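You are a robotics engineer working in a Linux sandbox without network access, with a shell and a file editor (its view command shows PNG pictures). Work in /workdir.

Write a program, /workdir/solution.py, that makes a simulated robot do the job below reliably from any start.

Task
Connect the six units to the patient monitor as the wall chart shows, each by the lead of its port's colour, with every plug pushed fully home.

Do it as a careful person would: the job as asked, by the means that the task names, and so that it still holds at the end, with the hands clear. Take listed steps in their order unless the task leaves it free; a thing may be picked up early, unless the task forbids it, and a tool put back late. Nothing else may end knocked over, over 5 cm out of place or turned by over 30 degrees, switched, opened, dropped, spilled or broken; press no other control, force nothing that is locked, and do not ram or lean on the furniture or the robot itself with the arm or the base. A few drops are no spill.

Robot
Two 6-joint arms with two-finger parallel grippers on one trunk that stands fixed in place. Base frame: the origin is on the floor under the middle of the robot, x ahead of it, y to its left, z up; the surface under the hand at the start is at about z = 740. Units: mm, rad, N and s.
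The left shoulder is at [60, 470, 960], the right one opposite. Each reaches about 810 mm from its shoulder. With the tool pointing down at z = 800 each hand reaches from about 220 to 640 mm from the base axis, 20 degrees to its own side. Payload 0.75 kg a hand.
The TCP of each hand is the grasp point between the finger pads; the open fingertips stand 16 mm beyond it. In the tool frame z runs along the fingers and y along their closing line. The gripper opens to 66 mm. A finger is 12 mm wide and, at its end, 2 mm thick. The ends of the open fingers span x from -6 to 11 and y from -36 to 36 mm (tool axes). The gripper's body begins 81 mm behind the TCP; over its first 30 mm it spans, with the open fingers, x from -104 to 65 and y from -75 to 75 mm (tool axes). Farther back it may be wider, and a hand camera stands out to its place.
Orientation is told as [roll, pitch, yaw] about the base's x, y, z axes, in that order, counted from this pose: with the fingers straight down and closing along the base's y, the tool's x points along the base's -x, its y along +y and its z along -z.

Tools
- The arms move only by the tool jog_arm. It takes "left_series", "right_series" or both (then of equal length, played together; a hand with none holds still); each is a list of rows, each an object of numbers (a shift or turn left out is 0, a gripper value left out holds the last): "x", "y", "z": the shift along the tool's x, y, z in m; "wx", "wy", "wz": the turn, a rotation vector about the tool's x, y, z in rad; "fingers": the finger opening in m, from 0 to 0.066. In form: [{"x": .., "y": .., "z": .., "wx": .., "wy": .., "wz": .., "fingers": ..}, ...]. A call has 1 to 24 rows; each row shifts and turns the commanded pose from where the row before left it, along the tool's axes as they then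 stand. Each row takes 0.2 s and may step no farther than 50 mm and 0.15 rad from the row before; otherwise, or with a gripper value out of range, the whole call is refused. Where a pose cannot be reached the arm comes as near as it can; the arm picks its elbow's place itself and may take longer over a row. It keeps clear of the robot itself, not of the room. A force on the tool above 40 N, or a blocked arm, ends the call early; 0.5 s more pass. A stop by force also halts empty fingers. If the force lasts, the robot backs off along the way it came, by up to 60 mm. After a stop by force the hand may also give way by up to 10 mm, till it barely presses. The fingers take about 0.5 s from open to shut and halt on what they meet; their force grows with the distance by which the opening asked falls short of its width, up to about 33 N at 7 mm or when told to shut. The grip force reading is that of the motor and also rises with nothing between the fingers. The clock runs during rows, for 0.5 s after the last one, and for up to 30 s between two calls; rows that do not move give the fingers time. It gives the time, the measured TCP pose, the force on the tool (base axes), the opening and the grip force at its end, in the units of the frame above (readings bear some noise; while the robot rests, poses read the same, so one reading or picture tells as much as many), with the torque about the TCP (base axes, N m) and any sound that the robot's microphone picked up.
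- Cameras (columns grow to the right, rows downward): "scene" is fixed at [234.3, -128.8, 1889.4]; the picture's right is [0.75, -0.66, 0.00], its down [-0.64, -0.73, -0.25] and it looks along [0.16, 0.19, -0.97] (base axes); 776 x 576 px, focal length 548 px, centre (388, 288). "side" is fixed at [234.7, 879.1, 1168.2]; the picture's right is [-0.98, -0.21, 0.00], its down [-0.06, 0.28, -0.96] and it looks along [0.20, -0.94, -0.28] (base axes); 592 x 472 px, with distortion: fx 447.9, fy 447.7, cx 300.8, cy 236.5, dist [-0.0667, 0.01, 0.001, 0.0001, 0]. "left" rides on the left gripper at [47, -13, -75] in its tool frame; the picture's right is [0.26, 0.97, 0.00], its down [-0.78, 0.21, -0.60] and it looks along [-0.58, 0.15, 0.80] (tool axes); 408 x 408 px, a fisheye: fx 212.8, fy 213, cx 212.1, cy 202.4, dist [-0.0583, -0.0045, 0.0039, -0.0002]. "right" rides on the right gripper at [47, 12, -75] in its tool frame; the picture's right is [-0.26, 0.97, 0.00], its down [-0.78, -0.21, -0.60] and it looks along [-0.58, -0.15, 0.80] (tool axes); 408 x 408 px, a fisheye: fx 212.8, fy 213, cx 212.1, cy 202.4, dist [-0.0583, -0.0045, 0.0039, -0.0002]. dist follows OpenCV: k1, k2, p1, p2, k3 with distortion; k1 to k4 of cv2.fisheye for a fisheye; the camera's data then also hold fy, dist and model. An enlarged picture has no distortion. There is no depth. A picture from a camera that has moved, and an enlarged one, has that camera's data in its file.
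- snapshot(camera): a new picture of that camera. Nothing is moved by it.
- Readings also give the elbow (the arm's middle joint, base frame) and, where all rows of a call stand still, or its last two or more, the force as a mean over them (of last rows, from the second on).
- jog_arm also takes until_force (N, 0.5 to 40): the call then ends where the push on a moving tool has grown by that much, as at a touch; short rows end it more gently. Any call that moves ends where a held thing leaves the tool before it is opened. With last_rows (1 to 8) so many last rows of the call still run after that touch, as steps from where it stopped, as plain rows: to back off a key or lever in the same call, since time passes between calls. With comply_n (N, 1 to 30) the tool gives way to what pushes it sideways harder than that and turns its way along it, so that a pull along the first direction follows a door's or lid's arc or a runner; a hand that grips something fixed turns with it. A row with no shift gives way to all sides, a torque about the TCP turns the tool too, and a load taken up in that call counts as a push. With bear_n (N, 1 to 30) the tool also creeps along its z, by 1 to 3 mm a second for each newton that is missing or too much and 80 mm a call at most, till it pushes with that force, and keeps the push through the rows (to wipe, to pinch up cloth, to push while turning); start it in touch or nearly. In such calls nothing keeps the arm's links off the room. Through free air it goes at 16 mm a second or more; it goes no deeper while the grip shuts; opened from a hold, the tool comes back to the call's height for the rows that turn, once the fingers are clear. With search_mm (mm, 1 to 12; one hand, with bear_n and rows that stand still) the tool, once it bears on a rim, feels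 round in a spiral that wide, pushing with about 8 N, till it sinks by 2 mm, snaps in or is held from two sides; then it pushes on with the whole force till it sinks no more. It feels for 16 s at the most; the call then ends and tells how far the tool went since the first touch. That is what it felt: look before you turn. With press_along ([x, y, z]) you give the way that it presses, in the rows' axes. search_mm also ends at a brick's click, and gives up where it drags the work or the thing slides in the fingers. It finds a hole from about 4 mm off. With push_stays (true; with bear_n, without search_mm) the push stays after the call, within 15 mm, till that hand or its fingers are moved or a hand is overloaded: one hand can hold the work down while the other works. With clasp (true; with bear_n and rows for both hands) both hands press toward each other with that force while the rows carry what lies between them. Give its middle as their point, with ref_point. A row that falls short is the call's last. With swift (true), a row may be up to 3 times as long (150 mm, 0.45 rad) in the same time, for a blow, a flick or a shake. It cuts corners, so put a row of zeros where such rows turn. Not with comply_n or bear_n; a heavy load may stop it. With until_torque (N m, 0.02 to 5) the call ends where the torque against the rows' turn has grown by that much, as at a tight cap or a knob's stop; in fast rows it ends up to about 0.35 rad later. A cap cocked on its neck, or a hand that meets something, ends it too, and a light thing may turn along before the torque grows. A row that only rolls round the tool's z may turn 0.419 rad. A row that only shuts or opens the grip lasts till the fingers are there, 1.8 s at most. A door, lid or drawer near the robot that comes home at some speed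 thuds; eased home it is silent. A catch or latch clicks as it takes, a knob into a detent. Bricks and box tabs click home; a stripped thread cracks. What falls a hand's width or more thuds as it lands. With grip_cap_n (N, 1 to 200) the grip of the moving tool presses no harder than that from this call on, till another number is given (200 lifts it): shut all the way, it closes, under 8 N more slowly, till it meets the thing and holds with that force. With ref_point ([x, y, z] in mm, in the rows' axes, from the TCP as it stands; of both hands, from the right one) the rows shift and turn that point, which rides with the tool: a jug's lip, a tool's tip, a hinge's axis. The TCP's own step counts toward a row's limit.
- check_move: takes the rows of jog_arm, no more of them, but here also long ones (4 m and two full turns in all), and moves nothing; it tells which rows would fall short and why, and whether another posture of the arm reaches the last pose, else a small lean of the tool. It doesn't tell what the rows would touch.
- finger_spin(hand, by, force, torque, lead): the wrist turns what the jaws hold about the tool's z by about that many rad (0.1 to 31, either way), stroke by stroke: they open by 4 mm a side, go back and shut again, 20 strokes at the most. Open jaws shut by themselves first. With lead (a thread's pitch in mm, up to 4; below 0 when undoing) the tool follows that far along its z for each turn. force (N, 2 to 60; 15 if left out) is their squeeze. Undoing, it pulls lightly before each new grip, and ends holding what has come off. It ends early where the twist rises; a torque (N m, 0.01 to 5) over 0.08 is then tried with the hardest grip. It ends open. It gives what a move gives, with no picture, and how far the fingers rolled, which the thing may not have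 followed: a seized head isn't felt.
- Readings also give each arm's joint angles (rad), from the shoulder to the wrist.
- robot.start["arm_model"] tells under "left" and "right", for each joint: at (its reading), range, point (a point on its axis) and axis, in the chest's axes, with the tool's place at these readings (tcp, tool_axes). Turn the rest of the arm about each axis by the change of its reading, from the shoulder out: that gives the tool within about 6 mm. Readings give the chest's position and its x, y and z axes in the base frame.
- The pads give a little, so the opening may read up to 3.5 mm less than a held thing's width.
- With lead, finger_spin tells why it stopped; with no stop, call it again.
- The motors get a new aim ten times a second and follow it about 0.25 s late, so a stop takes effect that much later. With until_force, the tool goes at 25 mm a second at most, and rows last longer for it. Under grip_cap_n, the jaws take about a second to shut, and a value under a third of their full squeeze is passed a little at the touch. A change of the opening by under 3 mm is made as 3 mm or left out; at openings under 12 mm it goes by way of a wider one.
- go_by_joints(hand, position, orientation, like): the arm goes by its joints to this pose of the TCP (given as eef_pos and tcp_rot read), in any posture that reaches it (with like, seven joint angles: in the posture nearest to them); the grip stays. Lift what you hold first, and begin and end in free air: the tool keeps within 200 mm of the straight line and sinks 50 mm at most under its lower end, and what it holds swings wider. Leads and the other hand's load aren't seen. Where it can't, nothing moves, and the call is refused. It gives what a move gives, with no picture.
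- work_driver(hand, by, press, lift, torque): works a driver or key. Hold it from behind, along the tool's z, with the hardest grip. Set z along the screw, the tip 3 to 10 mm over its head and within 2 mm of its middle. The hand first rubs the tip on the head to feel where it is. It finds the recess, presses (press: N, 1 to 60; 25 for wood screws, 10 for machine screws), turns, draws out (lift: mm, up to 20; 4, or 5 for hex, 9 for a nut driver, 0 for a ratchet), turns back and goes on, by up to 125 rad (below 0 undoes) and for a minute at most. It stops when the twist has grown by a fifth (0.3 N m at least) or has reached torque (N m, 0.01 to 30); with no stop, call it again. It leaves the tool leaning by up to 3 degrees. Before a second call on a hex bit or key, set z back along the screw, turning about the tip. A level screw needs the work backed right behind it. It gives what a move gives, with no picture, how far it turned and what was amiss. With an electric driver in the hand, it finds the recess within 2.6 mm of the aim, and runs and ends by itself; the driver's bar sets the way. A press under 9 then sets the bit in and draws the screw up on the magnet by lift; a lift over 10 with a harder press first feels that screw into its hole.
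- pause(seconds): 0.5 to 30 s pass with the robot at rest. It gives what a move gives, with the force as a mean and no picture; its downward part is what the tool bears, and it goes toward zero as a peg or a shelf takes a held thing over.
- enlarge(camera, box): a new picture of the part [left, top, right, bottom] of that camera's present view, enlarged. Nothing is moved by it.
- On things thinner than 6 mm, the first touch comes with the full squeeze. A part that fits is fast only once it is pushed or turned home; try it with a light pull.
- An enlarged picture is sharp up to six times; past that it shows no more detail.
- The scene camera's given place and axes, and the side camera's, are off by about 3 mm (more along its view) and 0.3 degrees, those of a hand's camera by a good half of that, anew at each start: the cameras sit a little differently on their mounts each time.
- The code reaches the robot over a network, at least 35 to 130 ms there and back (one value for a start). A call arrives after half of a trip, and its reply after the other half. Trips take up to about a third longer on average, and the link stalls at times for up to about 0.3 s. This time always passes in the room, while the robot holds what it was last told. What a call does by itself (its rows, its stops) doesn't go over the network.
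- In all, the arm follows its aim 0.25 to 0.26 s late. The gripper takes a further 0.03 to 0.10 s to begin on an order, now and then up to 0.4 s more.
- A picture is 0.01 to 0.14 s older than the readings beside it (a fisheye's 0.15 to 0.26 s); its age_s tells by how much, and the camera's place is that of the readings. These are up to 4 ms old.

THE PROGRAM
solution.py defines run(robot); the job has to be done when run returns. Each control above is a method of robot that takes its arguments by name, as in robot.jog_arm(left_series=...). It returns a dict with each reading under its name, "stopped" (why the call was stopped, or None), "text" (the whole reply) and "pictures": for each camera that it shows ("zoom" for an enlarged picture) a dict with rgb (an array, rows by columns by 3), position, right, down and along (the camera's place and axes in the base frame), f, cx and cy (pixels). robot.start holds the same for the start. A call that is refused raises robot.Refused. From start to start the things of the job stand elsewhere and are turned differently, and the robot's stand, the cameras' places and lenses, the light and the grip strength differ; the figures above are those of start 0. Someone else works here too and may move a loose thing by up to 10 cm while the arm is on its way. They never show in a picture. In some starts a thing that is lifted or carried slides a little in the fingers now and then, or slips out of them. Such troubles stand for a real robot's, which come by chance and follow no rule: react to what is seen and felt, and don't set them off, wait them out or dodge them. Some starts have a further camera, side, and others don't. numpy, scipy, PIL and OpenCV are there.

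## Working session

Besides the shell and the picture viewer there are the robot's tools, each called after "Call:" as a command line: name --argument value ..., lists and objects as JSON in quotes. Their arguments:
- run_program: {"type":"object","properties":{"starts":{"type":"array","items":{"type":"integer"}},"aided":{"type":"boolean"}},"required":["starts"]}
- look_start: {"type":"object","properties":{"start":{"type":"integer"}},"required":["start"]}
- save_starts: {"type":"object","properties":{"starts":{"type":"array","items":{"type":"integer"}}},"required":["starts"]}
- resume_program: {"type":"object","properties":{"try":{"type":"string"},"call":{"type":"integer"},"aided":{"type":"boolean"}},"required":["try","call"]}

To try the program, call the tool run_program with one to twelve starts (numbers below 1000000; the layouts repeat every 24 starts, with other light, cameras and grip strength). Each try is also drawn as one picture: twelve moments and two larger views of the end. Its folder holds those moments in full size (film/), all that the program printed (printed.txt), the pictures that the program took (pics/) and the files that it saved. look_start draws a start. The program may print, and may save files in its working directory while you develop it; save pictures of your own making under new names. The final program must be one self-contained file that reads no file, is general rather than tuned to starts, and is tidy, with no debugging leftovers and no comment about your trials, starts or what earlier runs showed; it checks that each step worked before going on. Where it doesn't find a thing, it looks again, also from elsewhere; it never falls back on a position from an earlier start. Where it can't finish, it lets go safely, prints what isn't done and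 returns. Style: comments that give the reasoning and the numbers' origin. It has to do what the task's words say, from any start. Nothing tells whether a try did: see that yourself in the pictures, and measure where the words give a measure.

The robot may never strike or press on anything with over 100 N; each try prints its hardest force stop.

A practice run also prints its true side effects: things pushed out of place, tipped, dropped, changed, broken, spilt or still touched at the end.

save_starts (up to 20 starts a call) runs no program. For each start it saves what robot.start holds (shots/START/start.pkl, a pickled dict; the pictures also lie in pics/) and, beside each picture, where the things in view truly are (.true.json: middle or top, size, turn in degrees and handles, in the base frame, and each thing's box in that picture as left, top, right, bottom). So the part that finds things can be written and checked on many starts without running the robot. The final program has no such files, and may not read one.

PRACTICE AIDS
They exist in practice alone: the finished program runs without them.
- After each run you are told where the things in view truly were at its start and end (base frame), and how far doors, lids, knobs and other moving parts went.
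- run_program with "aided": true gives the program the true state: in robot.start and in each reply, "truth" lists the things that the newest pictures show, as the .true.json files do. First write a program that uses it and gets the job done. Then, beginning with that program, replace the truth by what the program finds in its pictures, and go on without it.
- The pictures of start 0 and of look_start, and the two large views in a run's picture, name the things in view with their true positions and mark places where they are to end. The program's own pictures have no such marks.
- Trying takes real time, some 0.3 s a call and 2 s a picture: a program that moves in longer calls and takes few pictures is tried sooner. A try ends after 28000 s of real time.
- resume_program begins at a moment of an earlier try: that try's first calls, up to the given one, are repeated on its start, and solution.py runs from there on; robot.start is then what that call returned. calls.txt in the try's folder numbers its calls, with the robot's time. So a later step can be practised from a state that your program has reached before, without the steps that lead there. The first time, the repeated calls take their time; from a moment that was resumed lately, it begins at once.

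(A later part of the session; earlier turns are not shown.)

```bash
cd /workdir && cat src/m6_ways.py
```

```text
from m5_scene import *

# ---------------------------------------------------------------- finding plugs, and ways to move them
RELEASE_OPENING = 28.  # clear of the neighbours on the monitor, 36 mm away
STANDOFF = 55.         # from this high over a plug the camera sees it clear of the fingers
LIFT = 18.             # clears other plugs; lifted higher, a short lead would draw its other plug in under the held one
OVER_CABLE = 5.        # fingertips this high pass over a lying cable
PAD = np.array([5., 0, 8])  # the middle of what the pads touch of a plug, in the tool frame
GAP = 25.              # between tip and device while the port is sighted
# The middle of a carry: mm away from the devices, mm up, and the share of the turn that is made by then.
DETOURS = (0, 0, .3), (0, 0, .5), (45, 5, .5), (45, 5, .9), (45, 5, .1), (0, 70, .5), (100, 30, .5)
# q: the posture over the plug; spot: where to set it down on the way, if at all; then: the grip that takes it on from
# there, unless it is let go.
Way = collections.namedtuple('Way', 'arm grip q spot then', defaults=(None, None))


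def fingertips(opening):
    return lattice((0, 10), (-opening / 2 - 2, opening / 2 + 2), [15.5])


def underside(plug):
    return plug[2, 3] - np.abs(plug[2, :3]) @ (BODY - 2) - 2


class Grip(collections.namedtuple('Grip', 'tilt flipped across clear')):
    """The hand leans back by tilt degrees, towards the cable or (flipped) the tip, and is rolled against the plug by
    across degrees. The fingertips stay clear mm over the table."""

    @property
    def width(self):
        return 2 * (np.abs(turn([np.radians(self.across), 0, 0])[1]) @ (BODY - 2) + 2)

    def leaning(self, plug):
        return rolled(plug, np.radians(self.across))

    def opening(self, plug):
        """With more than 6 mm to spare on each side, the fingers would gather up cables. A hand that leans aside opens
        less, as its lower finger meets the table, and one that has to stay over a cable slips in closely."""
        return self.width + (7 if self.clear >= OVER_CABLE else 12 if abs(self.leaning(plug)[2, 1]) < .12 else 9)

    def pose(self, plug, table):
        """The middle of the pads on the middle of the body, as far down on it as the table allows."""
        leaning, tips = self.leaning(plug), fingertips(self.opening(plug))
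        R = Rotation.from_euler('yz', [-self.tilt, 180 * self.flipped], degrees=True).as_matrix() @ DOWN
        tool = leaning @ frame(R, [-.8 - (R @ PAD)[0], 0, 1 - BODY[2] - (tips @ R.T)[:, 2].min()])
        lean = abs(leaning[2, 1])  # the lower finger rises as it shuts, and the upper one must not pass over the plug
        lowest = min(table, underside(plug)) + min(self.clear, max(1.5, 9 - 16 * lean)) - 4.5 * lean
        return shifted(tool, max(0, lowest - apply(tool, tips)[:, 2].min()) * leaning[:3, 2] / leaning[2, 2])


def acrosses(colour, plug):
    """How to roll the hand against a plug: square to it if the hand then leans by 30 degrees at most, else over its
    corners."""
    roll = np.degrees(roll_of(plug))
    square = [across for across in ((0, 90, -90) if colour in ROUND else [0]) if abs(roll + across) <= 30]
    if square and abs(roll + square[0]) < 12:
        return square
    return square + [np.clip(roll, -most, most) - roll for most in ([0] if colour in ROUND else (30, 15, 0))
                     if most < abs(roll)]


def plugging_grips(colour, plug, name):
    """The hand stands 104 mm out towards the tall monitor, so it must lean back by 43 degrees there; from 48 degrees
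    on its camera would touch the table. The units are low and allow a steeper hand."""
    return [Grip(tilt, False, across, 1) for across in acrosses(colour, plug)
            for tilt in ([45] if name == 'monitor' else (45, 35, 25))]


def shifting_grips(colour, plug):
    """Any grip will do for laying a plug elsewhere. Those that lean aside reach plugs close to the robot's stand."""
    first = acrosses(colour, plug)[0]
    leans = ([(tilt, across) for across in acrosses(colour, plug) for tilt in (20, 0, 45, -25)]
             + [(tilt, first + side * more) for more in (12, 20, 28) for side in (-1, 1) for tilt in (0, 30)])
    return [Grip(tilt, flipped, across, 4) for tilt, across in leans for flipped in (False, True)
            if abs(np.degrees(roll_of(plug)) + across) < 33]


def squared(held, most):
    """A held plug's frame, rolled towards the pads until it is at most so many rad off them."""
    pads = held[1, :3] * np.sign(np.cross(held[1, :3], -held[2, :3])[0])  # the way round that leaves the hand on top
    angle = np.arctan2(pads[2], pads[1])
    return rolled(held, angle - np.clip(angle, -most, most))


def for_port(colour, held):
    return squared(held, 0 if colour in ROUND else np.pi)


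def plug_points(colour):
    return np.array([[BODY[0] + TIP[colour], 0, 0], [BODY[0], 9, -7], [BODY[0], -9, -7], [-BODY[0] - RELIEF, 0, -3]])


class Leads(Bench):
    """What is known of the plugs, and the ways in which they can be moved."""

    def __init__(self, robot):
        super().__init__(robot)
        self.home = set()   # (colour, device) of the plugs that are in
        self.survey = None  # the latest whole picture of the table
        self.loose = {colour: [] for colour in COLOURS}  # each lead's loose plugs, as last seen

    def seats(self, colour=None):
        """Poses of the plugs that are in."""
        return [along(self.port(*key), -BODY[0]) for key in sorted(self.home) if colour in (None, key[0])]

    def obstacles(self, margin):
        return super().obstacles(margin) + [box(T, [-30, -9, -7], BODY, min(margin, 12)) for T in self.seats()]

    def floor(self):
        """The monitor's frame, at the height of a lying plug's middle."""
        return upright([*self.devices['monitor'][:2, 3], self.table + BODY[2]], yaw_of(self.devices['monitor']))

    def behind_seats(self, view, P):
        covered = np.zeros(P.shape[:-1], bool)
        for T in self.seats():
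            covered |= crosses_box(apply(inv(T), view.eye), apply(inv(T), P), [0, 0, 0], BODY + 2) < 1
        return covered

    def off_table(self, view, P):
        """Points that cannot show a loose plug: behind a device or a plug that is in, beyond the devices, past the
        table's ends, or under the robot's stand."""
        x, y, _ = np.moveaxis(apply(inv(self.floor()), P), -1, 0)
        return (self.hidden(view, P) | self.behind_seats(view, P) | (x > 40) | (np.abs(y) > 538)
                | (crosses_box(apply(STAND[0], view.eye), apply(STAND[0], P), [0, 0, 0], STAND[1]) < 1))

    def overlook(self, y):
        self.survey = self.face(apply(self.floor(), [-60, np.clip(y, -450, 450), 0]), [-180, -40, 300], [-120, 40, 360]).view()

    def spot_plugs(self, colour, fits):
        """Adds to fits the plugs that the survey hints at and an enlargement bears out, and takes the best of them
        for the lead's loose plugs. Gives how many of these are still missing or in doubt."""
        def sure():
            return [fit.pose for fit in fits if fit.share > .84]

        def new(T, others, gap):
            return len(others) < wanted and all(norm((T - other)[:2, 3]) > gap for other in others)

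        wanted = 2 - len(self.seats(colour))
        middle = apply(self.floor(), [-190, apply(inv(self.floor()), self.survey.eye)[1], 0])
        for hint in find_shapes(self.survey, PLUG_SHAPE, colour, middle, 300, self.off_table):
            if new(hint, sure(), 25):
                view = self.busy.view(hint[:3, 3], 75)
                for guess in find_shapes(view, PLUG_SHAPE, colour, hint[:3, 3], 105, self.off_table)[:3]:
                    if new(guess, sure(), 15):
                        fit = fit_loose(view, colour, guess, self.off_table)
                        note('  fit', colour, fit.hits, '%.2f' % fit.share, eul(fit.pose).round().astype(int).tolist())  # DEV
                        if fit.share > .55 and fit.hits > 55 and new(fit.pose, sure(), 15):
                            fits.append(fit)
        plugs = []
        for fit in sorted(fits, key=lambda fit: -fit.share):
            plugs += [fit.pose] * new(fit.pose, plugs, 15)
        self.loose[colour] = plugs or self.loose[colour]
        return wanted - len(sure())

    def locate(self, colour):
        """The lead's loose plugs; they are looked for where they were last seen, then all along the table."""
        floor, fits = self.floor(), []
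        expected = np.mean([(inv(floor) @ T)[1, 3] for T in self.loose[colour] or [self.devices[colour]]])
        for count, y in enumerate([expected] + sorted((-420, -250, -80, 80, 250, 420), key=lambda y: abs(y - expected))):
            self.overlook(y)
            if not self.spot_plugs(colour, fits) or count >= 2 and any(fit.share > .84 for fit in fits):
                break
        if not fits:
            raise Trouble(f'no loose {colour} plug was found')
        return self.loose[colour]

    def grasps(self, plug, grips, arms):
        """(way, the plug in the tool frame) wherever the open hand can go down on the plug."""
        plug = raised(plug, max(0, self.table - underside(plug)))
        for grip, arm in itertools.product(grips, arms):
            tool = grip.pose(plug, self.table)
            for q in arm.postures(tool):
                free = self.free(arm, 0, opening=grip.opening(plug))
                path = abs(q[4]) > .15 and free(q[None])[0] and arm.follow(q, [raised(tool, STANDOFF)])
                if path and free(np.array(path)).all():
                    yield Way(arm, grip, path[-1]), inv(tool) @ plug

    def overhang(self, colour, plug):
        """How far a loose lead's loop, 150 mm behind its plug, would hang over the table's front edge, which runs
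        280 mm or more before the monitor. From there it would pull the other plug down."""
        return max(0, -280 - apply(inv(self.floor()) @ plug, [-150, 0, 0])[0]) * (not self.seats(colour))

    def carry_path(self, arm, colour, q, held, goal, onward, leeway=0.):
        """Postures that take a held plug level and low to goal, from where it can go on to onward; or None.

        A lead's first plug, if it points towards the goal's side, goes along the table before it turns in, so that its
        cable is not drawn across the second plug. No detour takes that one farther from the first than the two ends of
        its way do.
        """
        ends = arm.postures(onward[-1] @ inv(held))
        room = self.free(arm, 0, opening=RELEASE_OPENING, leeway=leeway)
        if not ends or not room(np.array(ends)).any():
            return None
        start, floor = forward(arm.hand, q) @ held, self.floor()
        angle, points = wrap(yaw_of(goal) - yaw_of(start)), apply(held, plug_points(colour))
        angles = [angle, angle - 2 * np.pi * np.sign(angle)][:1 + int(abs(angle) > 2.6)]
        middle = (start + goal)[:3, 3] / 2
        vias = [(middle - away * floor[:3, 0] + [0, 0, up], share) for away, up, share in DETOURS]
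        (x, y, _), (_, y_goal, _) = apply(inv(floor), np.array([start, goal])[:, :3, 3])
        if not self.seats(colour) and (y_goal - y) * (start[:3, 0] @ floor[:3, 1]) > 40:
            vias[:0] = [(apply(floor, [min(x + nearer, -80), y_goal, LIFT + 5]), share)
                        for share in (.4, .15, .8) for nearer in (30, 0, 70)]
        vias = [upright(point, yaw_of(start) + share * angle) for angle in angles for point, share in vias
                if max(share, 1 - share) * abs(angle) < 3]
        for via in sorted(vias, key=lambda via: self.overhang(colour, via)):
            if any(norm(via[:3, 3] - T[:3, 3]) > max(180, *norm(np.array([start, goal])[:, :3, 3] - T[:3, 3])) + 10
                   for T in self.seats(colour)):
                continue
            path = arm.follow(q, [via @ inv(held), goal @ inv(held)])
            rest = path and arm.follow(path[-1], [T @ inv(held) for T in onward])
            if (rest and min(abs(q[4]) for q in rest) > (.12 if leeway else .2) and room(np.array(rest)).all()
                    and self.free(arm, 15, [q, path[-1]], 2 * BODY[1], points, leeway)(np.array(path)).all()):
                return path

    def approaches(self, arm, held, colour, name):
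        """For carry_path: the plug's pose for the look at a port, and its poses from there until it is in. For the
        look it is held so high that the camera sees the plate below it, and a little aside, as its cable is.
        With a round tip, the hand may lean towards its shoulder, and so reach 100 mm farther across."""
        held = for_port(colour, held)
        reach, eye = BODY[0] + TIP[colour], apply(inv(held), arm.mount[:3, 3])
        rise = PLATE[1] / 2 + 5 + BODY[2] + (eye[2] + BODY[2]) * (BODY[0] + reach + GAP) / max(40, -eye[0] - BODY[0])
        for roll in np.radians((0, 15, 30, 45) if colour in ROUND else [0]):
            port = rolled(self.port(colour, name), -arm.side * roll)
            yield (held, along(port, -reach - GAP, -6 * np.sign(eye[1]), min(rise, 95)),
                   [along(port, -reach - GAP), along(port, -BODY[0])])

    def landing(self, held, spot):
        """For carry_path: the poses that set a plug down on a spot, with plug and fingertips just off the table."""
        carried = squared(held, .4)
        tool = spot @ inv(carried)
        lowest = min(underside(tool @ held), apply(tool, fingertips(RELEASE_OPENING))[:, 2].min())
        spot = raised(spot, self.table + 1.5 - lowest)
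        return carried, raised(spot, LIFT), [spot]

    def ways_in(self, colour, plug, name, arms, leans=2):
        """(cost, way) for the ways that take a plug to a port in one go."""
        for way, held in self.grasps(plug, plugging_grips(colour, plug, name), arms):
            for lean, approach in zip(range(leans), self.approaches(way.arm, held, colour, name)):
                path = self.carry_path(way.arm, colour, way.q, *approach)
                if path:
                    # Short ways are best, a square grip, and a well bent wrist at both ends, where it must be exact.
                    yield (np.abs(np.diff([way.q] + path, axis=0)).sum() + 15 * max(0, .45 - abs(way.q[4]))
                           + 25 * max(0, .45 - abs(path[-1][4])) - .05 * way.grip.tilt + 2 * (way.q[4] < 0) + 3 * lean
                           + 5 * acrosses(colour, plug).index(way.grip.across)), way
                    break

    def spots(self, colour, plug, name):
        """Places on the open table for a plug, bare and near ones first; with each, how the plug would spring back.

        A lead turns its plug by 0.3 degrees for each mm that the plug is moved aside, or back along the U.
        """
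        floor, port = self.floor(), self.port(colour, name)[:3, 3]
        x, y, _ = np.clip(apply(inv(floor), plug[:3, 3]), [-230, -450, 0], [-40, 450, 0])
        heading = yaw_of(inv(floor) @ plug)
        spots = [floor @ upright([x + dx, y + dy, 0], heading + yaw)
                 for dx, dy, yaw in lattice(np.r_[-120:121:30], np.r_[-540:541:30], np.radians(np.r_[-180:180:20]))
                 if -231 < x + dx < -39 and abs(y + dy) < 451 and abs(wrap(heading + yaw)) < 2]
        for seat in self.seats(colour):  # the lead is known to span its two ports, and to reach to where it is
            span = max(190, norm(seat[:3, 3] - port), norm((seat - plug)[:3, 3]) + 5)
            spots = [T for T in spots if norm((T - seat)[:3, 3]) < span]
        moves = np.array([(T - plug)[:3, 3] * [1, 1, 0] for T in spots])
        ahead, aside, _ = (moves @ level(plug)[:3, :3]).T
        natural = .005 * (aside + np.minimum(ahead, 0) * np.sign(heading) * (not self.seats(colour)))
        strains = wrap(np.array([yaw_of(T) for T in spots]) - yaw_of(plug) - natural)
        zones = np.array([apply(T, lattice(np.r_[-25:36:3], np.r_[-21:22:3], [-3])) for T in spots])
        vacated = (np.abs(apply(inv(along(level(plug), -15)), zones)) < [35, 14, 99]).all(-1)
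        costs = (2500 * (self.survey.clutter(zones, colour) * ~vacated).mean(1) + .6 * norm(moves) + 70 * np.abs(strains)
                 + .3 * norm(plug[:3, 3] + moves - port) + [4 * self.overhang(colour, T) for T in spots])
        for twin in self.loose[colour]:
            beside = (twin - plug)[:3, 3] * [1, 1, 0]
            if norm(beside) > 15:  # neither onto the other plug, nor across its strand
                costs += 10 * np.maximum(0, 42 - norm(moves - beside))
                costs += 2 * np.maximum(0, moves @ unit(beside)) * (norm(beside) < 90)
        return [(spots[i], -unit(moves[i]) * min(norm(moves[i]) / 5, 40), -.3 * strains[i]) for i in np.argsort(costs)]

    def holds(self, plug, grips, arms):
        """(way, the plug in the tool frame, the posture with the plug just lifted) for each arm's best grips."""
        grasps = [grasp for arm in arms for grasp in itertools.islice(self.grasps(plug, grips, [arm]), 8)]
        return [(way, held, nearest(way.arm.hand, raised(forward(way.arm.hand, way.q), LIFT - STANDOFF), way.q))
                for way, held in sorted(grasps, key=lambda grasp: grips.index(grasp[0].grip))]

    def way_round(self, colour, plug, name, spring, holds=None):
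        """A way by a better spot, for a plug that cannot go into its port as it lies or is held; or None.

        Let go, a plug springs back, and swings by up to 25 degrees more: the spot has to allow for spring times that.
        With spring 0, it stays in the fingers while the hand pivots on it.
        """
        square = inv(Grip(45, False, 0, 1).pose(self.floor(), self.table)) @ self.floor()
        takers = [arm for arm in self.arms if any(arm.postures(onward[-1] @ inv(held)) for held, _, onward
                                                  in itertools.islice(self.approaches(arm, square, colour, name), 2))]
        holds = holds or self.holds(plug, [grip for grip in shifting_grips(colour, plug) if spring or not grip.flipped],
                                    self.arms if spring else takers)
        for spot, back, unwind in self.spots(colour, plug, name) if holds else ():
            rests = [shifted(spot, spring * back) @ upright([0, 0, 0], spring * unwind + side * (.06 + .38 * spring))
                     for side in (-1, 1)]
            arms = [arm for arm in takers if all(any(self.ways_in(colour, T, name, [arm])) for T in rests)]
            onward = sorted(self.ways_in(colour, spot, name, arms), key=lambda option: option[0])
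            for way, held, lifted in holds if onward else ():
                path = self.carry_path(way.arm, colour, lifted, *self.landing(held, spot))
                if path and spring:
                    return way._replace(spot=spot)
                for _, then in onward if path else ():
                    pivot = then.arm is way.arm and way.arm.follow(
                        path[-1], [then.grip.pose(spot, self.table), forward(way.arm.hand, then.q)])
                    if (pivot and norm(pivot[-1] - then.q) < .1 and min(abs(q[4]) for q in pivot) > .15
                            and self.free(way.arm, 0, opening=RELEASE_OPENING)(np.array(pivot)).all()):
                        return way._replace(spot=spot, then=then.grip)
        return None

    def way(self, colour, plug, name):
        """The way that disturbs the lead least: straight in, else with a new grip on the way, else with the hand
        leaning far over, else by letting the plug go where a hand can take it better."""
        def way_in(leans):
            return min(self.ways_in(colour, plug, name, self.arms, leans), key=lambda option: option[0], default=[None])[-1]
        return (way_in(2) or self.way_round(colour, plug, name, 0) or way_in(4) or self.way_round(colour, plug, name, 1)
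                or self.way_round(colour, plug, name, .3))

    def prop(self, colour):
        """Where a long lead's loop runs into a device, and so must lie on top of it; or None."""
        points = np.reshape([apply(T, lattice(np.r_[-40:-161:-10], [0], [0])) for T in self.loose[colour]], (-1, 3))
        for name in self.colours:
            x, y, _ = apply(inv(self.devices[name]), points).T
            inside = (x > 10) & (x < DEPTH) & (np.abs(y) < HALF_WIDTH + 10)
            if inside.any() and colour not in SHORT:
                return points[inside].mean(0)

    def way_off(self, colour, prop):
        """(plug, way) that draws a loop off its prop: the plug nearer the robot goes farther from it."""
        for gain, plug in itertools.product((100, 60), sorted(self.loose[colour], key=lambda T: T[0, 3])):
            holds = self.holds(plug, shifting_grips(colour, plug), self.arms)
            for spot, _, _ in self.spots(colour, plug, 'monitor'):
                move = (spot - plug)[:3, 3]
                if move @ unit(plug[:3, 3] - prop) > gain and move[0] < -15 and norm(move) < 170:
                    for way, held, lifted in holds:
                        if self.carry_path(way.arm, colour, lifted, *self.landing(held, spot)):
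                            return plug, way._replace(spot=spot)
        raise Trouble(f'the {colour} lead cannot be drawn off the unit that it lies on')

    def strands(self, colour, point):
        """Poses along the stretches of a lead's cable that lie on bare table within some 250 mm of a point."""
        floor, strands = raised(self.floor(), 2.5 - BODY[2]), []
        y = np.clip(apply(inv(floor), point)[1], -330, 330)
        for dy in (0, -170, 170):
            self.overlook(y + dy)
            for middle in apply(floor, lattice((-90, -250), [y + dy], [0])):
                view = self.busy.view(middle, 90)
                strands += [raised(T, BODY[2] - 2.5) for T in find_shapes(view, CABLE_SHAPE, colour, middle, 105, self.off_table)
                            if view.clutter(apply(T, lattice(np.r_[-12:13:3], np.r_[-15:-5:2, 7:16:2], [0]))).mean() < .2]
        self.overlook(y)
        return strands

    def way_by_cable(self, colour, plug, strands):
        """(strand, way) to draw a plug onto the open table by its cable; a cable can pull it, but hardly push it."""
        floor, seats = self.floor(), self.seats(colour)
        moves = lattice(np.r_[-120:241:20], np.r_[-160:161:20], [0]) @ floor[:3, :3].T
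        x, y, _ = apply(inv(floor), plug[:3, 3] + moves).T
        zones = moves[:, None] + apply(level(plug), lattice(np.r_[-36:37:4], np.r_[-36:37:4], [-3]))
        costs = (1500 * self.survey.clutter(zones, colour).mean(1) + .3 * norm(moves) + 9 * np.maximum(0, 60 - norm(moves))
                 + 3 * np.maximum(0, np.abs(x + 135) - 35) + 3 * np.maximum(0, np.abs(y) - 400)
                 + self.rng.uniform(0, 60, len(moves)))
        for strand in sorted(strands, key=lambda T: norm((T - along(plug, -55))[:2, 3]))[:25]:
            holds = self.holds(strand, [grip._replace(clear=1.5) for grip in shifting_grips(colour, strand)], self.arms)
            pushes = np.maximum(0, moves @ unit((plug - strand)[:3, 3]))
            for move in moves[np.argsort(costs + 2 * pushes)[:40 * bool(holds)]]:
                spot = shifted(strand, move)
                if all(norm((spot - T)[:3, 3]) < max(120, norm((strand - T)[:3, 3]) + 5) for T in seats):
                    for way, held, lifted in holds:
                        if self.carry_path(way.arm, colour, lifted, *self.landing(held, spot)):
                            return strand, way._replace(spot=spot)
        raise Trouble(f'the {colour} lead cannot be taken by its cable')
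```

```bash
cd /workdir && sed -n 1,400p src/m7_job.py
```

```text
from m6_ways import *

# ---------------------------------------------------------------- the job
USUAL_ORDER = 'orange', 'yellow', 'blue', 'red', 'black', 'green'  # the short leads end up inside the arcs of the long ones
AIMS = ((0, 0), (0, 0), (0, 1.5), (0, -1.5))  # mm off the port's middle, try by try
# A tip that has found its hole slides in by 4 mm before its catch resists; the green one by 8, a jack by 12.
FOUND = {'yellow': 6., 'red': 2., 'blue': 2., 'green': 4., 'black': 2., 'orange': 6.}


class Askew(Trouble):
    """The plug sits in the fingers so that it cannot go on."""


def fuse(T, cov, fit):
    """The belief (T, cov) after a fit that started from it."""
    info, pull = fit.evidence()
    cov = np.linalg.inv(np.linalg.inv(cov) + info)
    return nudge(T, cov @ (pull + info @ offset(T, fit.pose))), cov


def close(A, B, shift, angle):
    d = offset(A, B)
    return norm(d[:3]) < shift and norm(d[3:]) < angle


def between_pads(held):
    """The pads centre a plug and turn it along themselves."""
    axis = held[:3, 0]
    return frame(turn(np.cross(axis, unit(axis * [1, 0, 1]))) @ held[:3, :3], held[:3, 3] * [1, 0, 1])


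def crowded(view, plug):
    """Whether something lies where the fingertips shut on a plug: things have sharp edges, shadows have not."""
    P = apply(level(plug), lattice(np.r_[-9:8], np.r_[-21:-11, 12:22], [-4]).reshape(17, 2, 10, 3))
    light = np.log(view.sample(view.project(P), cv2.blur(view.rgb, (3, 3))) + 15)
    steps = np.hypot(light[2:, :, 1:-1] - light[:-2, :, 1:-1], light[1:-1, :, 2:] - light[1:-1, :, :-2]).max(-1)
    steps *= crosses_box(apply(inv(plug), view.eye), apply(inv(plug), P[1:-1, :, 1:-1]), [0, 0, 0], BODY + 2) > 1
    note('beside', np.sort(steps.ravel())[-10].round(2))  # DEV
    return (steps > .5).sum() >= 10


class Job(Leads):
    def __init__(self, robot):
        super().__init__(robot)
        self.task = None    # (colour, device) of the plug in hand
        self.target = None  # the pose of the plug that is being gone for
        self.proud = set()  # plugs that are in, but stand off their plates

    def insist(self, step, *arguments):
        return any(self.attempt(step, *arguments) for _ in range(3))

    def prepare(self):
        """Whether both arms could be calibrated on the monitor; the units are then looked for."""
        for arm in self.arms:
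            self.insist(arm.command, PARK)
        if not all(self.insist(self.calibrate, arm) for arm in self.arms):
            return False
        for side in (-1, 1, -1, 1):
            self.attempt(self.find_units, side)
        self.colours = [colour for colour in COLOURS if colour in self.devices]
        save(self)  # DEV
        return True

    def back_up_devices(self):
        """Of the units on one side, those that stand farthest out go first, as they are in the way of the others."""
        for _ in range(2):
            if self.attempt(self.back_up_monitor):
                break
            self.attempt(self.find_device, 'blue', 'monitor')
        for colour in sorted(self.colours, key=lambda colour: (self.devices[colour][1, 3] * self.busy.side < 0,
                                                               -self.slack(colour))):
            note('slack', colour, '%.0f' % self.slack(colour))  # DEV
            if self.slack(colour) > 8:
                self.attempt(self.back_up, colour)

    def find_leads(self):
        fits = {colour: [] for colour in COLOURS}
        for y in self.busy.side * np.array([360, 120, -120, -360]):
            self.overlook(y)
            for colour in COLOURS:
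                self.spot_plugs(colour, fits[colour])

    def draw_off(self, colour):
        """A loop that lies on top of a unit hangs across its port, where the unit's plug would pinch it."""
        prop = self.prop(colour)
        if prop is not None:
            save(self)  # DEV
            self.locate(colour)
            plug, way = self.way_off(colour, prop)
            note('ROUND', colour, 'off', eul(plug).round(), way.arm.hand, np.round(way.grip), eul(way.spot)[[0, 1, 5]].round())  # DEV
            self.task = colour, 'monitor'
            self.grasp(colour, self.hover(colour, plug, way), way)
            self.deliver(*self.task, way)

    def sort_leads(self):
        """Puts the leads in the order that disturbs the others least: a lead drags the plugs that lie in its loop, and
        its cable comes to hang over those that lie between it and its ports."""
        def within(points, other):
            hull = cv2.convexHull(np.float32(points)[:, :2].copy())
            return sum(ramp(cv2.pointPolygonTest(hull, T[:2, 3].tolist(), True), -25, 0) for T in self.loose[other])

        harm = {}
        for colour, other in itertools.permutations(self.colours, 2):
            length = 150 if colour in SHORT else 250  # of the lead, laid double
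            loop = [apply(T, [x, 0, 0]) for T in self.loose[colour] for x in (0, -length)]
            span = [apply(self.port(colour, name), [x, 0, 0]) for name in (colour, 'monitor') for x in (0, -130)]
            harm[colour, other] = within(loop + span, other) + (within(loop, other) if loop else 0)
        note('harm', {a[:3] + '>' + b[:3]: round(float(h), 1) for (a, b), h in harm.items() if h})  # DEV
        self.colours = min(itertools.permutations(sorted(self.colours, key=USUAL_ORDER.index)),
                           key=lambda order: round(sum(harm[pair] for pair in itertools.combinations(order, 2)), 1))
        note('ORDER', self.colours)  # DEV

    def hover(self, colour, plug, way):
        """Goes over a plug and gives its pose as seen from there; a look from straight above cannot tell its roll."""
        self.travel(way.arm, way.q, opening=way.grip.opening(plug))
        fit = fit_loose(way.arm.view(plug[:3, 3], 40), colour, plug, self.behind_seats)
        note('standoff', fit.hits, '%.2f' % fit.share, eul(inv(plug) @ fit.pose).round(1), eul(fit.pose).round())  # DEV
        if fit.share < .5 or fit.hits < 45:
            raise Trouble(f'the {colour} plug is no longer where it was')
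        return fit

    def grasp(self, colour, fit, way):
        arm, grip = way.arm, way.grip
        plug, cov = fuse(fit.pose, spread(3, 3, 2, .1, .1, .1), fit)
        if crowded(fit.view, plug):
            grip = grip._replace(clear=OVER_CABLE)
        arm.glide(shifted(grip.pose(plug, self.table), 14 * grip.leaning(plug)[:3, 2]), rest=2, fingers=grip.opening(plug))
        fit = Fit(arm.view(plug[:3, 3], 26), plug, cov + spread(.7, .7, .7, .015, .015, .015), plug_model(colour))
        note('near', fit.hits, '%.2f' % fit.share, eul(inv(plug) @ fit.pose).round(1), eul(fit.pose).round(1))  # DEV
        self.shut_on(arm, colour, fit.pose if fit.share > .5 else plug, grip)
        self.loose[colour] = [T for T in self.loose[colour] if norm((T - plug)[:3, 3]) > 15]

    def reach_down(self, arm, tool):
        for _ in range(2):
            arm.creep(tool)
            if close(arm.pose, tool, 1.3, .03):
                return
            if arm.pose[2, 3] > tool[2, 3] + 6:
                raise Trouble('something lies under the fingers')

    def shut_on(self, arm, colour, plug, grip):
        """The pads give by 1 to 1.4 mm; less means that a cable is pinched too, and the plug is taken higher up. A body
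        that is taken over its corners may roll onto its faces."""
        self.reach_down(arm, grip.pose(plug, self.table))
        held = between_pads(inv(arm.pose) @ plug)
        arm.grip(0)
        note('shut', arm.opening, 'of %.1f' % grip.width, grip.clear)  # DEV
        if arm.opening > grip.width - .85 and grip.clear < OVER_CABLE:
            arm.grip(grip.width + 5)
            return self.shut_on(arm, colour, plug, grip._replace(clear=OVER_CABLE))
        if not (11.5 if grip.across else 15.5) < arm.opening < grip.width:
            raise Trouble(f'the fingers shut on {arm.opening:.0f} mm, not on the {colour} plug alone')
        arm.held = held

    def inspect(self, arm, colour):
        """Sees how the plug now sits in the fingers; gives whether that is much as it was."""
        view, before = arm.view(apply(arm.pose, arm.held[:3, 3]), 28), arm.held
        rolls = [0] if close(before, squared(before, 0), 1, .06) else np.radians([0, -12, 12, -24, 24, -36, 36])
        fit = max((fit_held(view, colour, rolled(before, roll)) for roll in rolls), key=lambda fit: fit.share)
        note('in hand', fit.hits, '%.2f' % fit.share, eul(inv(arm.held) @ inv(view.tool) @ fit.pose).round(1), arm.opening)  # DEV
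        if arm.opening < 11 or fit.share < .6:
            raise Trouble(f'the {colour} plug is not seen in the fingers')
        arm.held = inv(view.tool) @ fit.pose
        return close(before, arm.held, 3, .05)

    def carry(self, arm, colour, options):
        """Takes the first of the options for carry_path that is free, and gives the last pose of it. The plug never
        sits quite as planned, so the way may come 3 mm closer to things than the plan did."""
        for option, leeway in itertools.product(options, (0, 3)):
            path = self.carry_path(arm, colour, arm.q, *option, leeway)
            if path:
                arm.swing(path, stride=30, rest=3)
                return option[2][-1]
        raise Askew(f'no free way for the {colour} plug')

    def let_go(self, arm):
        arm.relax()
        arm.grip(max(RELEASE_OPENING, min(arm.opening + 6, 40)))
        arm.held = None
        ways_out = [raised(along(arm.pose, 0, 0, -back), up) for back, up in ((25, 25), (45, 0), (0, 40))]
        free = self.free(arm, 0, [arm.q])
        arm.glide(max(ways_out, key=lambda T: bool(path := arm.follow(arm.q, [T])) and free(np.array(path)).all()), rest=2)

    def set_down(self, colour, way):
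        """Sets a held plug on the way's spot. There it is let go, or the hand pivots on it: in a grip of 3 N it cannot
        spring away, yet the table keeps it level."""
        arm = way.arm
        held, goal, onward = self.landing(arm.held, way.spot)
        arm.glide(self.carry(arm, colour, [(held, goal, onward)]) @ inv(held), rest=2)
        if not way.then:
            self.loose[colour].append(way.spot)
            return self.let_go(arm)
        plug = upright([*(arm.pose @ held)[:2, 3], self.table + BODY[2]], yaw_of(arm.pose @ held))
        tool = way.then.pose(plug, self.table)
        tool = shifted(tool, plug[:3, 0] * (apply(arm.pose - tool, PAD) @ plug[:3, 0]))
        arm.grip(0, 3)
        arm.glide(raised(tool, 3))
        self.reach_down(arm, tool)
        arm.held = between_pads(inv(arm.pose) @ plug)
        note('pivoted', arm.opening, arm.reply[arm.hand + '_gripper_force'], eul(inv(tool) @ arm.pose).round(1))  # DEV
        arm.grip(0)

    def tug(self, colour):
        """Draws a plug that cannot be found or grasped onto the open table by its cable. One that is not seen at all
        is taken to lie beyond the stretch of cable that is farthest from the other end."""
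        ends = self.seats(colour) + self.loose[colour] or [self.port(colour, colour)]
        plug = self.target
        strands = self.strands(colour, (ends[-1] if plug is None else plug)[:3, 3])
        if plug is None and strands:
            last = max(strands, key=lambda T: norm((T - ends[0])[:3, 3]) - T[0, 3])
            plug = shifted(last, 50 * unit((last - ends[0])[:3, 3] * [1, 1, 0]))
        strand, way = self.way_by_cable(colour, self.floor() if plug is None else plug, strands)
        note('TUG', colour, eul(plug).round(), eul(strand).round(), way.arm.hand, np.round(way.grip), eul(way.spot).round())  # DEV
        arm, move = way.arm, (way.spot - strand)[:3, 3]
        self.travel(arm, way.q, opening=22)
        for height in (20, 8):
            middle = raised(strand, 2.5 - BODY[2])[:3, 3]
            seen = [apply(inv(strand), T[:3, 3]) for T in find_shapes(arm.view(middle, 35), CABLE_SHAPE, colour, middle, 40, self.hidden)
                    if abs(T[:3, 0] @ strand[:3, 0]) > .8]
            if seen:
                strand = along(strand, 0, min(seen, key=norm)[1])
            elif height == 20:
                raise Trouble(f'the {colour} cable is no longer where it was')
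            arm.glide(raised(way.grip.pose(strand, self.table), height), rest=2)
        self.reach_down(arm, raised(way.grip.pose(strand, self.table), -1.5))
        arm.grip(0)
        note('cable', arm.opening)  # DEV
        held, goal, onward = self.landing(inv(arm.pose) @ strand, shifted(strand, move))
        arm.glide(raised(arm.pose, LIFT))
        arm.glide(raised(self.carry(arm, colour, [(held, goal, onward)]) @ inv(held), 6), rest=2)
        self.let_go(arm)

    def sight_port(self, arm, colour, name):
        def covered(view, P):
            T = inv(view.tool @ arm.held)
            return self.behind_seats(view, P) | (crosses_box(apply(T, view.eye), apply(T, P), [0, 0, 0], BODY + 1) < 1)
        for side, up in ((0, 0), (18, 10), (0, 25), (-36, 0)):  # plug, finger or cable may hide the plate
            if side or up:
                arm.glide(raised(along(arm.pose, 0, arm.side * side), up), rest=3)
            view = arm.view(self.port(colour, name)[:3, 3], 60 if name == 'monitor' else 40)
            if self.sight(view, colour, name, 30, covered):
                return
        raise Trouble(f'the {colour} port of the {label(name)} was not seen')

    def press(self, push, colour, name):
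        """Pushes a plug in, harder whenever it stalls, until it snaps or the hand is about to touch the monitor.
        Gives whether its tip found the hole."""
        # A unit that stands askew bears on the rail by one corner; a push towards that corner does not turn it.
        skew = wrap(yaw_of(push.line) - yaw_of(self.devices['monitor']))
        slant = -HALF_WIDTH / DEPTH * np.sign(skew) * ramp(abs(skew), .02, .06)
        note('skew %.1f' % np.degrees(skew))  # DEV
        arm, force, length = push.arm, 2, 4
        monitor = [box(self.devices['monitor'], *MONITOR, 0)]
        while force < 36 and push.tip[0] < 100 and clearance(arm, arm.q, monitor, arm.opening)[0] > .5:
            try:  # the lead for the next step presses too, and the robot stops at a reading of 40 N
                made = push.step(length if norm(arm.force) < 28 else .5, force, slant)
            except Trouble:
                break
            if arm.snapped or norm(arm.force) > 37:
                break
            if made < 1.2 and force > 2 and push.tip[0] < FOUND[colour] + (force > 15):
                return False
            force, length = (force + (5 if force < 15 else 3), 1.5) if made < 1.5 else (force, 4 if force < 12 else 1.5)
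        return True

    def leave(self, push, colour, name):
        """Lets go of a plug in its port; a tip that went deeper than it is long has slid the device."""
        self.devices[name] = along(self.devices[name], max(0, push.tip[0] - TIP[colour] - 1.5))
        self.home.add((colour, name))
        (self.proud.discard if push.arm.snapped else self.proud.add)((colour, name))
        self.let_go(push.arm)

    def plug_in(self, arm, colour, name):
        for aim in AIMS:
            for _ in range(3):
                seat = self.carry(arm, colour, self.approaches(arm, arm.held, colour, name))
                if self.inspect(arm, colour):
                    break
            else:
                raise Askew(f'the {colour} plug keeps slipping')
            self.sight_port(arm, colour, name)
            save(self)  # DEV
            nose = along(for_port(colour, arm.held), BODY[0] + TIP[colour])
            push = Push(arm, nose, rolled(along(self.port(colour, name), 0, *aim), roll_of(seat)))
            push.line_up((GAP, 19, 14, 10, 6, 2))
            entered = self.press(push, colour, name)
            note('HOME' if arm.snapped else 'STUCK' if entered else 'MISSED', colour, name, push.tip.round(1), 'roll %.0f' % np.degrees(roll_of(seat)))  # DEV
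            if entered:  # pulling back now would drag the device along
                self.leave(push, colour, name)
                return arm.snapped or self.check(colour, name)
            arm.view(apply(arm.pose, arm.held[:3, 3]), 40)  # DEV
            push.withdraw(GAP)
        raise Trouble(f'the {colour} plug did not go into the {label(name)}')

    def check(self, colour, name):
        """Looks whether a plug sits against its plate. One that has not snapped in, or stands off in two looks, is
        pushed again; one whose colour is missing in two looks is no longer counted."""
        key, gone, off, pushes = (colour, name), 0, 0, 0
        for look in range(7):
            view = self.find_device(colour, name, self.behind_seats, (0, 60, -60)[look % 3])
            seat = along(self.port(colour, name), -BODY[0])
            fit = fit_seated(view, colour, seat)
            gap = -offset(seat, fit.pose)[0]
            body = view.cover(apply(fit.pose, lattice((-12, -9, -6, -3), (-5, 0, 5), [0])), colour, .75).mean()
            note('CHECK', colour, name, fit.hits, '%.2f' % fit.share, eul(inv(seat) @ fit.pose).round(1), '%.2f' % body)  # DEV
            if fit.share < .55:
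                gone += body < .3
                if gone == 2:
                    return self.home.discard(key)
            elif gap < 1.4 and (pushes or key not in self.proud):
                return self.proud.discard(key)
            elif pushes == 2:
                return
            elif (off := off + 1) > 1 or key in self.proud:
                self.proud.add(key)
                self.push_again(colour, name, fit)
                off, pushes = 0, pushes + 1

    def push_again(self, colour, name, fit):
        """The arm on the port's own side pushes straightest."""
        self.task = colour, name
        grips = [Grip(tilt, False, across, OVER_CABLE) for across in ((0, 90, -90) if colour in ROUND else [0])
                 for tilt in (45, 52) if abs(np.degrees(roll_of(fit.pose)) + across) < 50]
        ways = [way for arm in sorted(self.arms, key=lambda arm: -arm.side * fit.pose[1, 3])
                for way, _ in self.grasps(fit.pose, grips, [arm])]
        if not ways:
            raise Trouble(f'the {colour} plug in the {label(name)} cannot be reached')
        arm, grip = ways[0].arm, ways[0].grip
        self.travel(arm, ways[0].q, opening=grip.opening(fit.pose))
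        plug = Fit(arm.view(fit.pose[:3, 3], 35), fit.pose, spread(1.5, 1.5, 1.5, .05, .01, .01), plug_model(colour, True)).pose
        arm.glide(shifted(grip.pose(plug, self.table), 12 * grip.leaning(plug)[:3, 2]), rest=2)
        self.shut_on(arm, colour, plug, grip)
        nose = along(arm.held, BODY[0] + TIP[colour])
        tip = arm.pose @ nose
        push = Push(arm, nose, along(tip, -offset(self.port(colour, name), tip)[0]))
        self.press(push, colour, name)
        note('AGAIN', 'home' if arm.snapped else 'stuck')  # DEV
        self.leave(push, colour, name)

    def pairs(self, colour, plugs):
        """(plug, device) in the order to be tried. A lead lies as a U and ends as one, so the left plug belongs in
        the left port. The farther port comes first: the other plug then trails on the side of its own port, and the two
        strands never cross."""
        monitor_is_left = self.devices['monitor'][1, 3] > self.devices[colour][1, 3]
        outward = np.mean([offset(self.port(colour, 'monitor'), T)[1] for T in plugs]) * (-1 if monitor_is_left else 1)
        names, order = [name for name in ('monitor', colour) if (colour, name) not in self.home], 1 if outward > 30 else -1
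        if len(plugs) < 2:
            return [(plugs[0], name) for name in names][::order]
        a, b = plugs
        lies_as_u = norm((a - b)[:3, 3]) < 100 and a[:3, 0] @ b[:3, 0] > 0
        a_is_left = np.cross((a + b)[:3, 0], (a - b)[:3, 3])[2] > 0 if lies_as_u else a[1, 3] > b[1, 3]
        return list(zip(plugs if a_is_left == monitor_is_left else plugs[::-1], names))[::order]

    def way_down(self, arm, colour, name, spring):
        return self.way_round(colour, arm.pose @ arm.held, name, spring, [(Way(arm, None, None), arm.held, arm.q)])

    def deliver(self, colour, name, way):
        """Takes a plug that has just been grasped along its way. One that the cable twists in the fingers is set down
        and gripped anew."""
        arm = way.arm
        height = 45 if self.seats(colour) or colour not in SHORT else LIFT
        arm.glide(raised(arm.pose, height if way.spot is None else LIFT))
        for _ in range(3):
            try:
                if way.spot is not None:
                    self.set_down(colour, way)
                    if not way.then:
                        return
                    arm.glide(raised(arm.pose, height))
                return self.plug_in(arm, colour, name)
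            except Askew:
                slid = apply(inv(arm.held), PAD)[0] > 4  # pivoting mends only its pitch
                way = self.way_down(arm, colour, name, .5 * slid)
                note('ASKEW', way and eul(way.spot).round())  # DEV
                if not way:
                    break
        raise Trouble(f'the {colour} plug sits askew in the fingers')

    def connect(self, colour):
        """Takes one of a lead's plugs to its port; or, where it cannot go there as it lies, to a better spot."""
        self.target = None
        if (colour, colour) not in self.home:
            self.find_device(colour, colour)
            if self.slack(colour) > 8:
                self.back_up(colour)
        pairs = self.pairs(colour, self.locate(colour))
        for plug, name in pairs:
            self.task = colour, name
            for _ in range(3):
                self.target, way = plug, self.way(colour, plug, name)
                if not way:
                    break
                note('WAY' if way.spot is None else 'ROUND', colour, name, eul(plug).round(), way.arm.hand, np.round(way.grip), '' if way.spot is None else eul(way.spot)[[0, 1, 5]].round(), 'pivot' * bool(way.then))  # DEV
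                fit = self.hover(colour, plug, way)
                if close(plug, fit.pose, 10, .17):
                    self.grasp(colour, fit, way)
                    return self.deliver(colour, name, way)
                plug = fit.pose
        self.target = pairs[0][0]
        raise Trouble(f'the {colour} plug lies out of reach')
```

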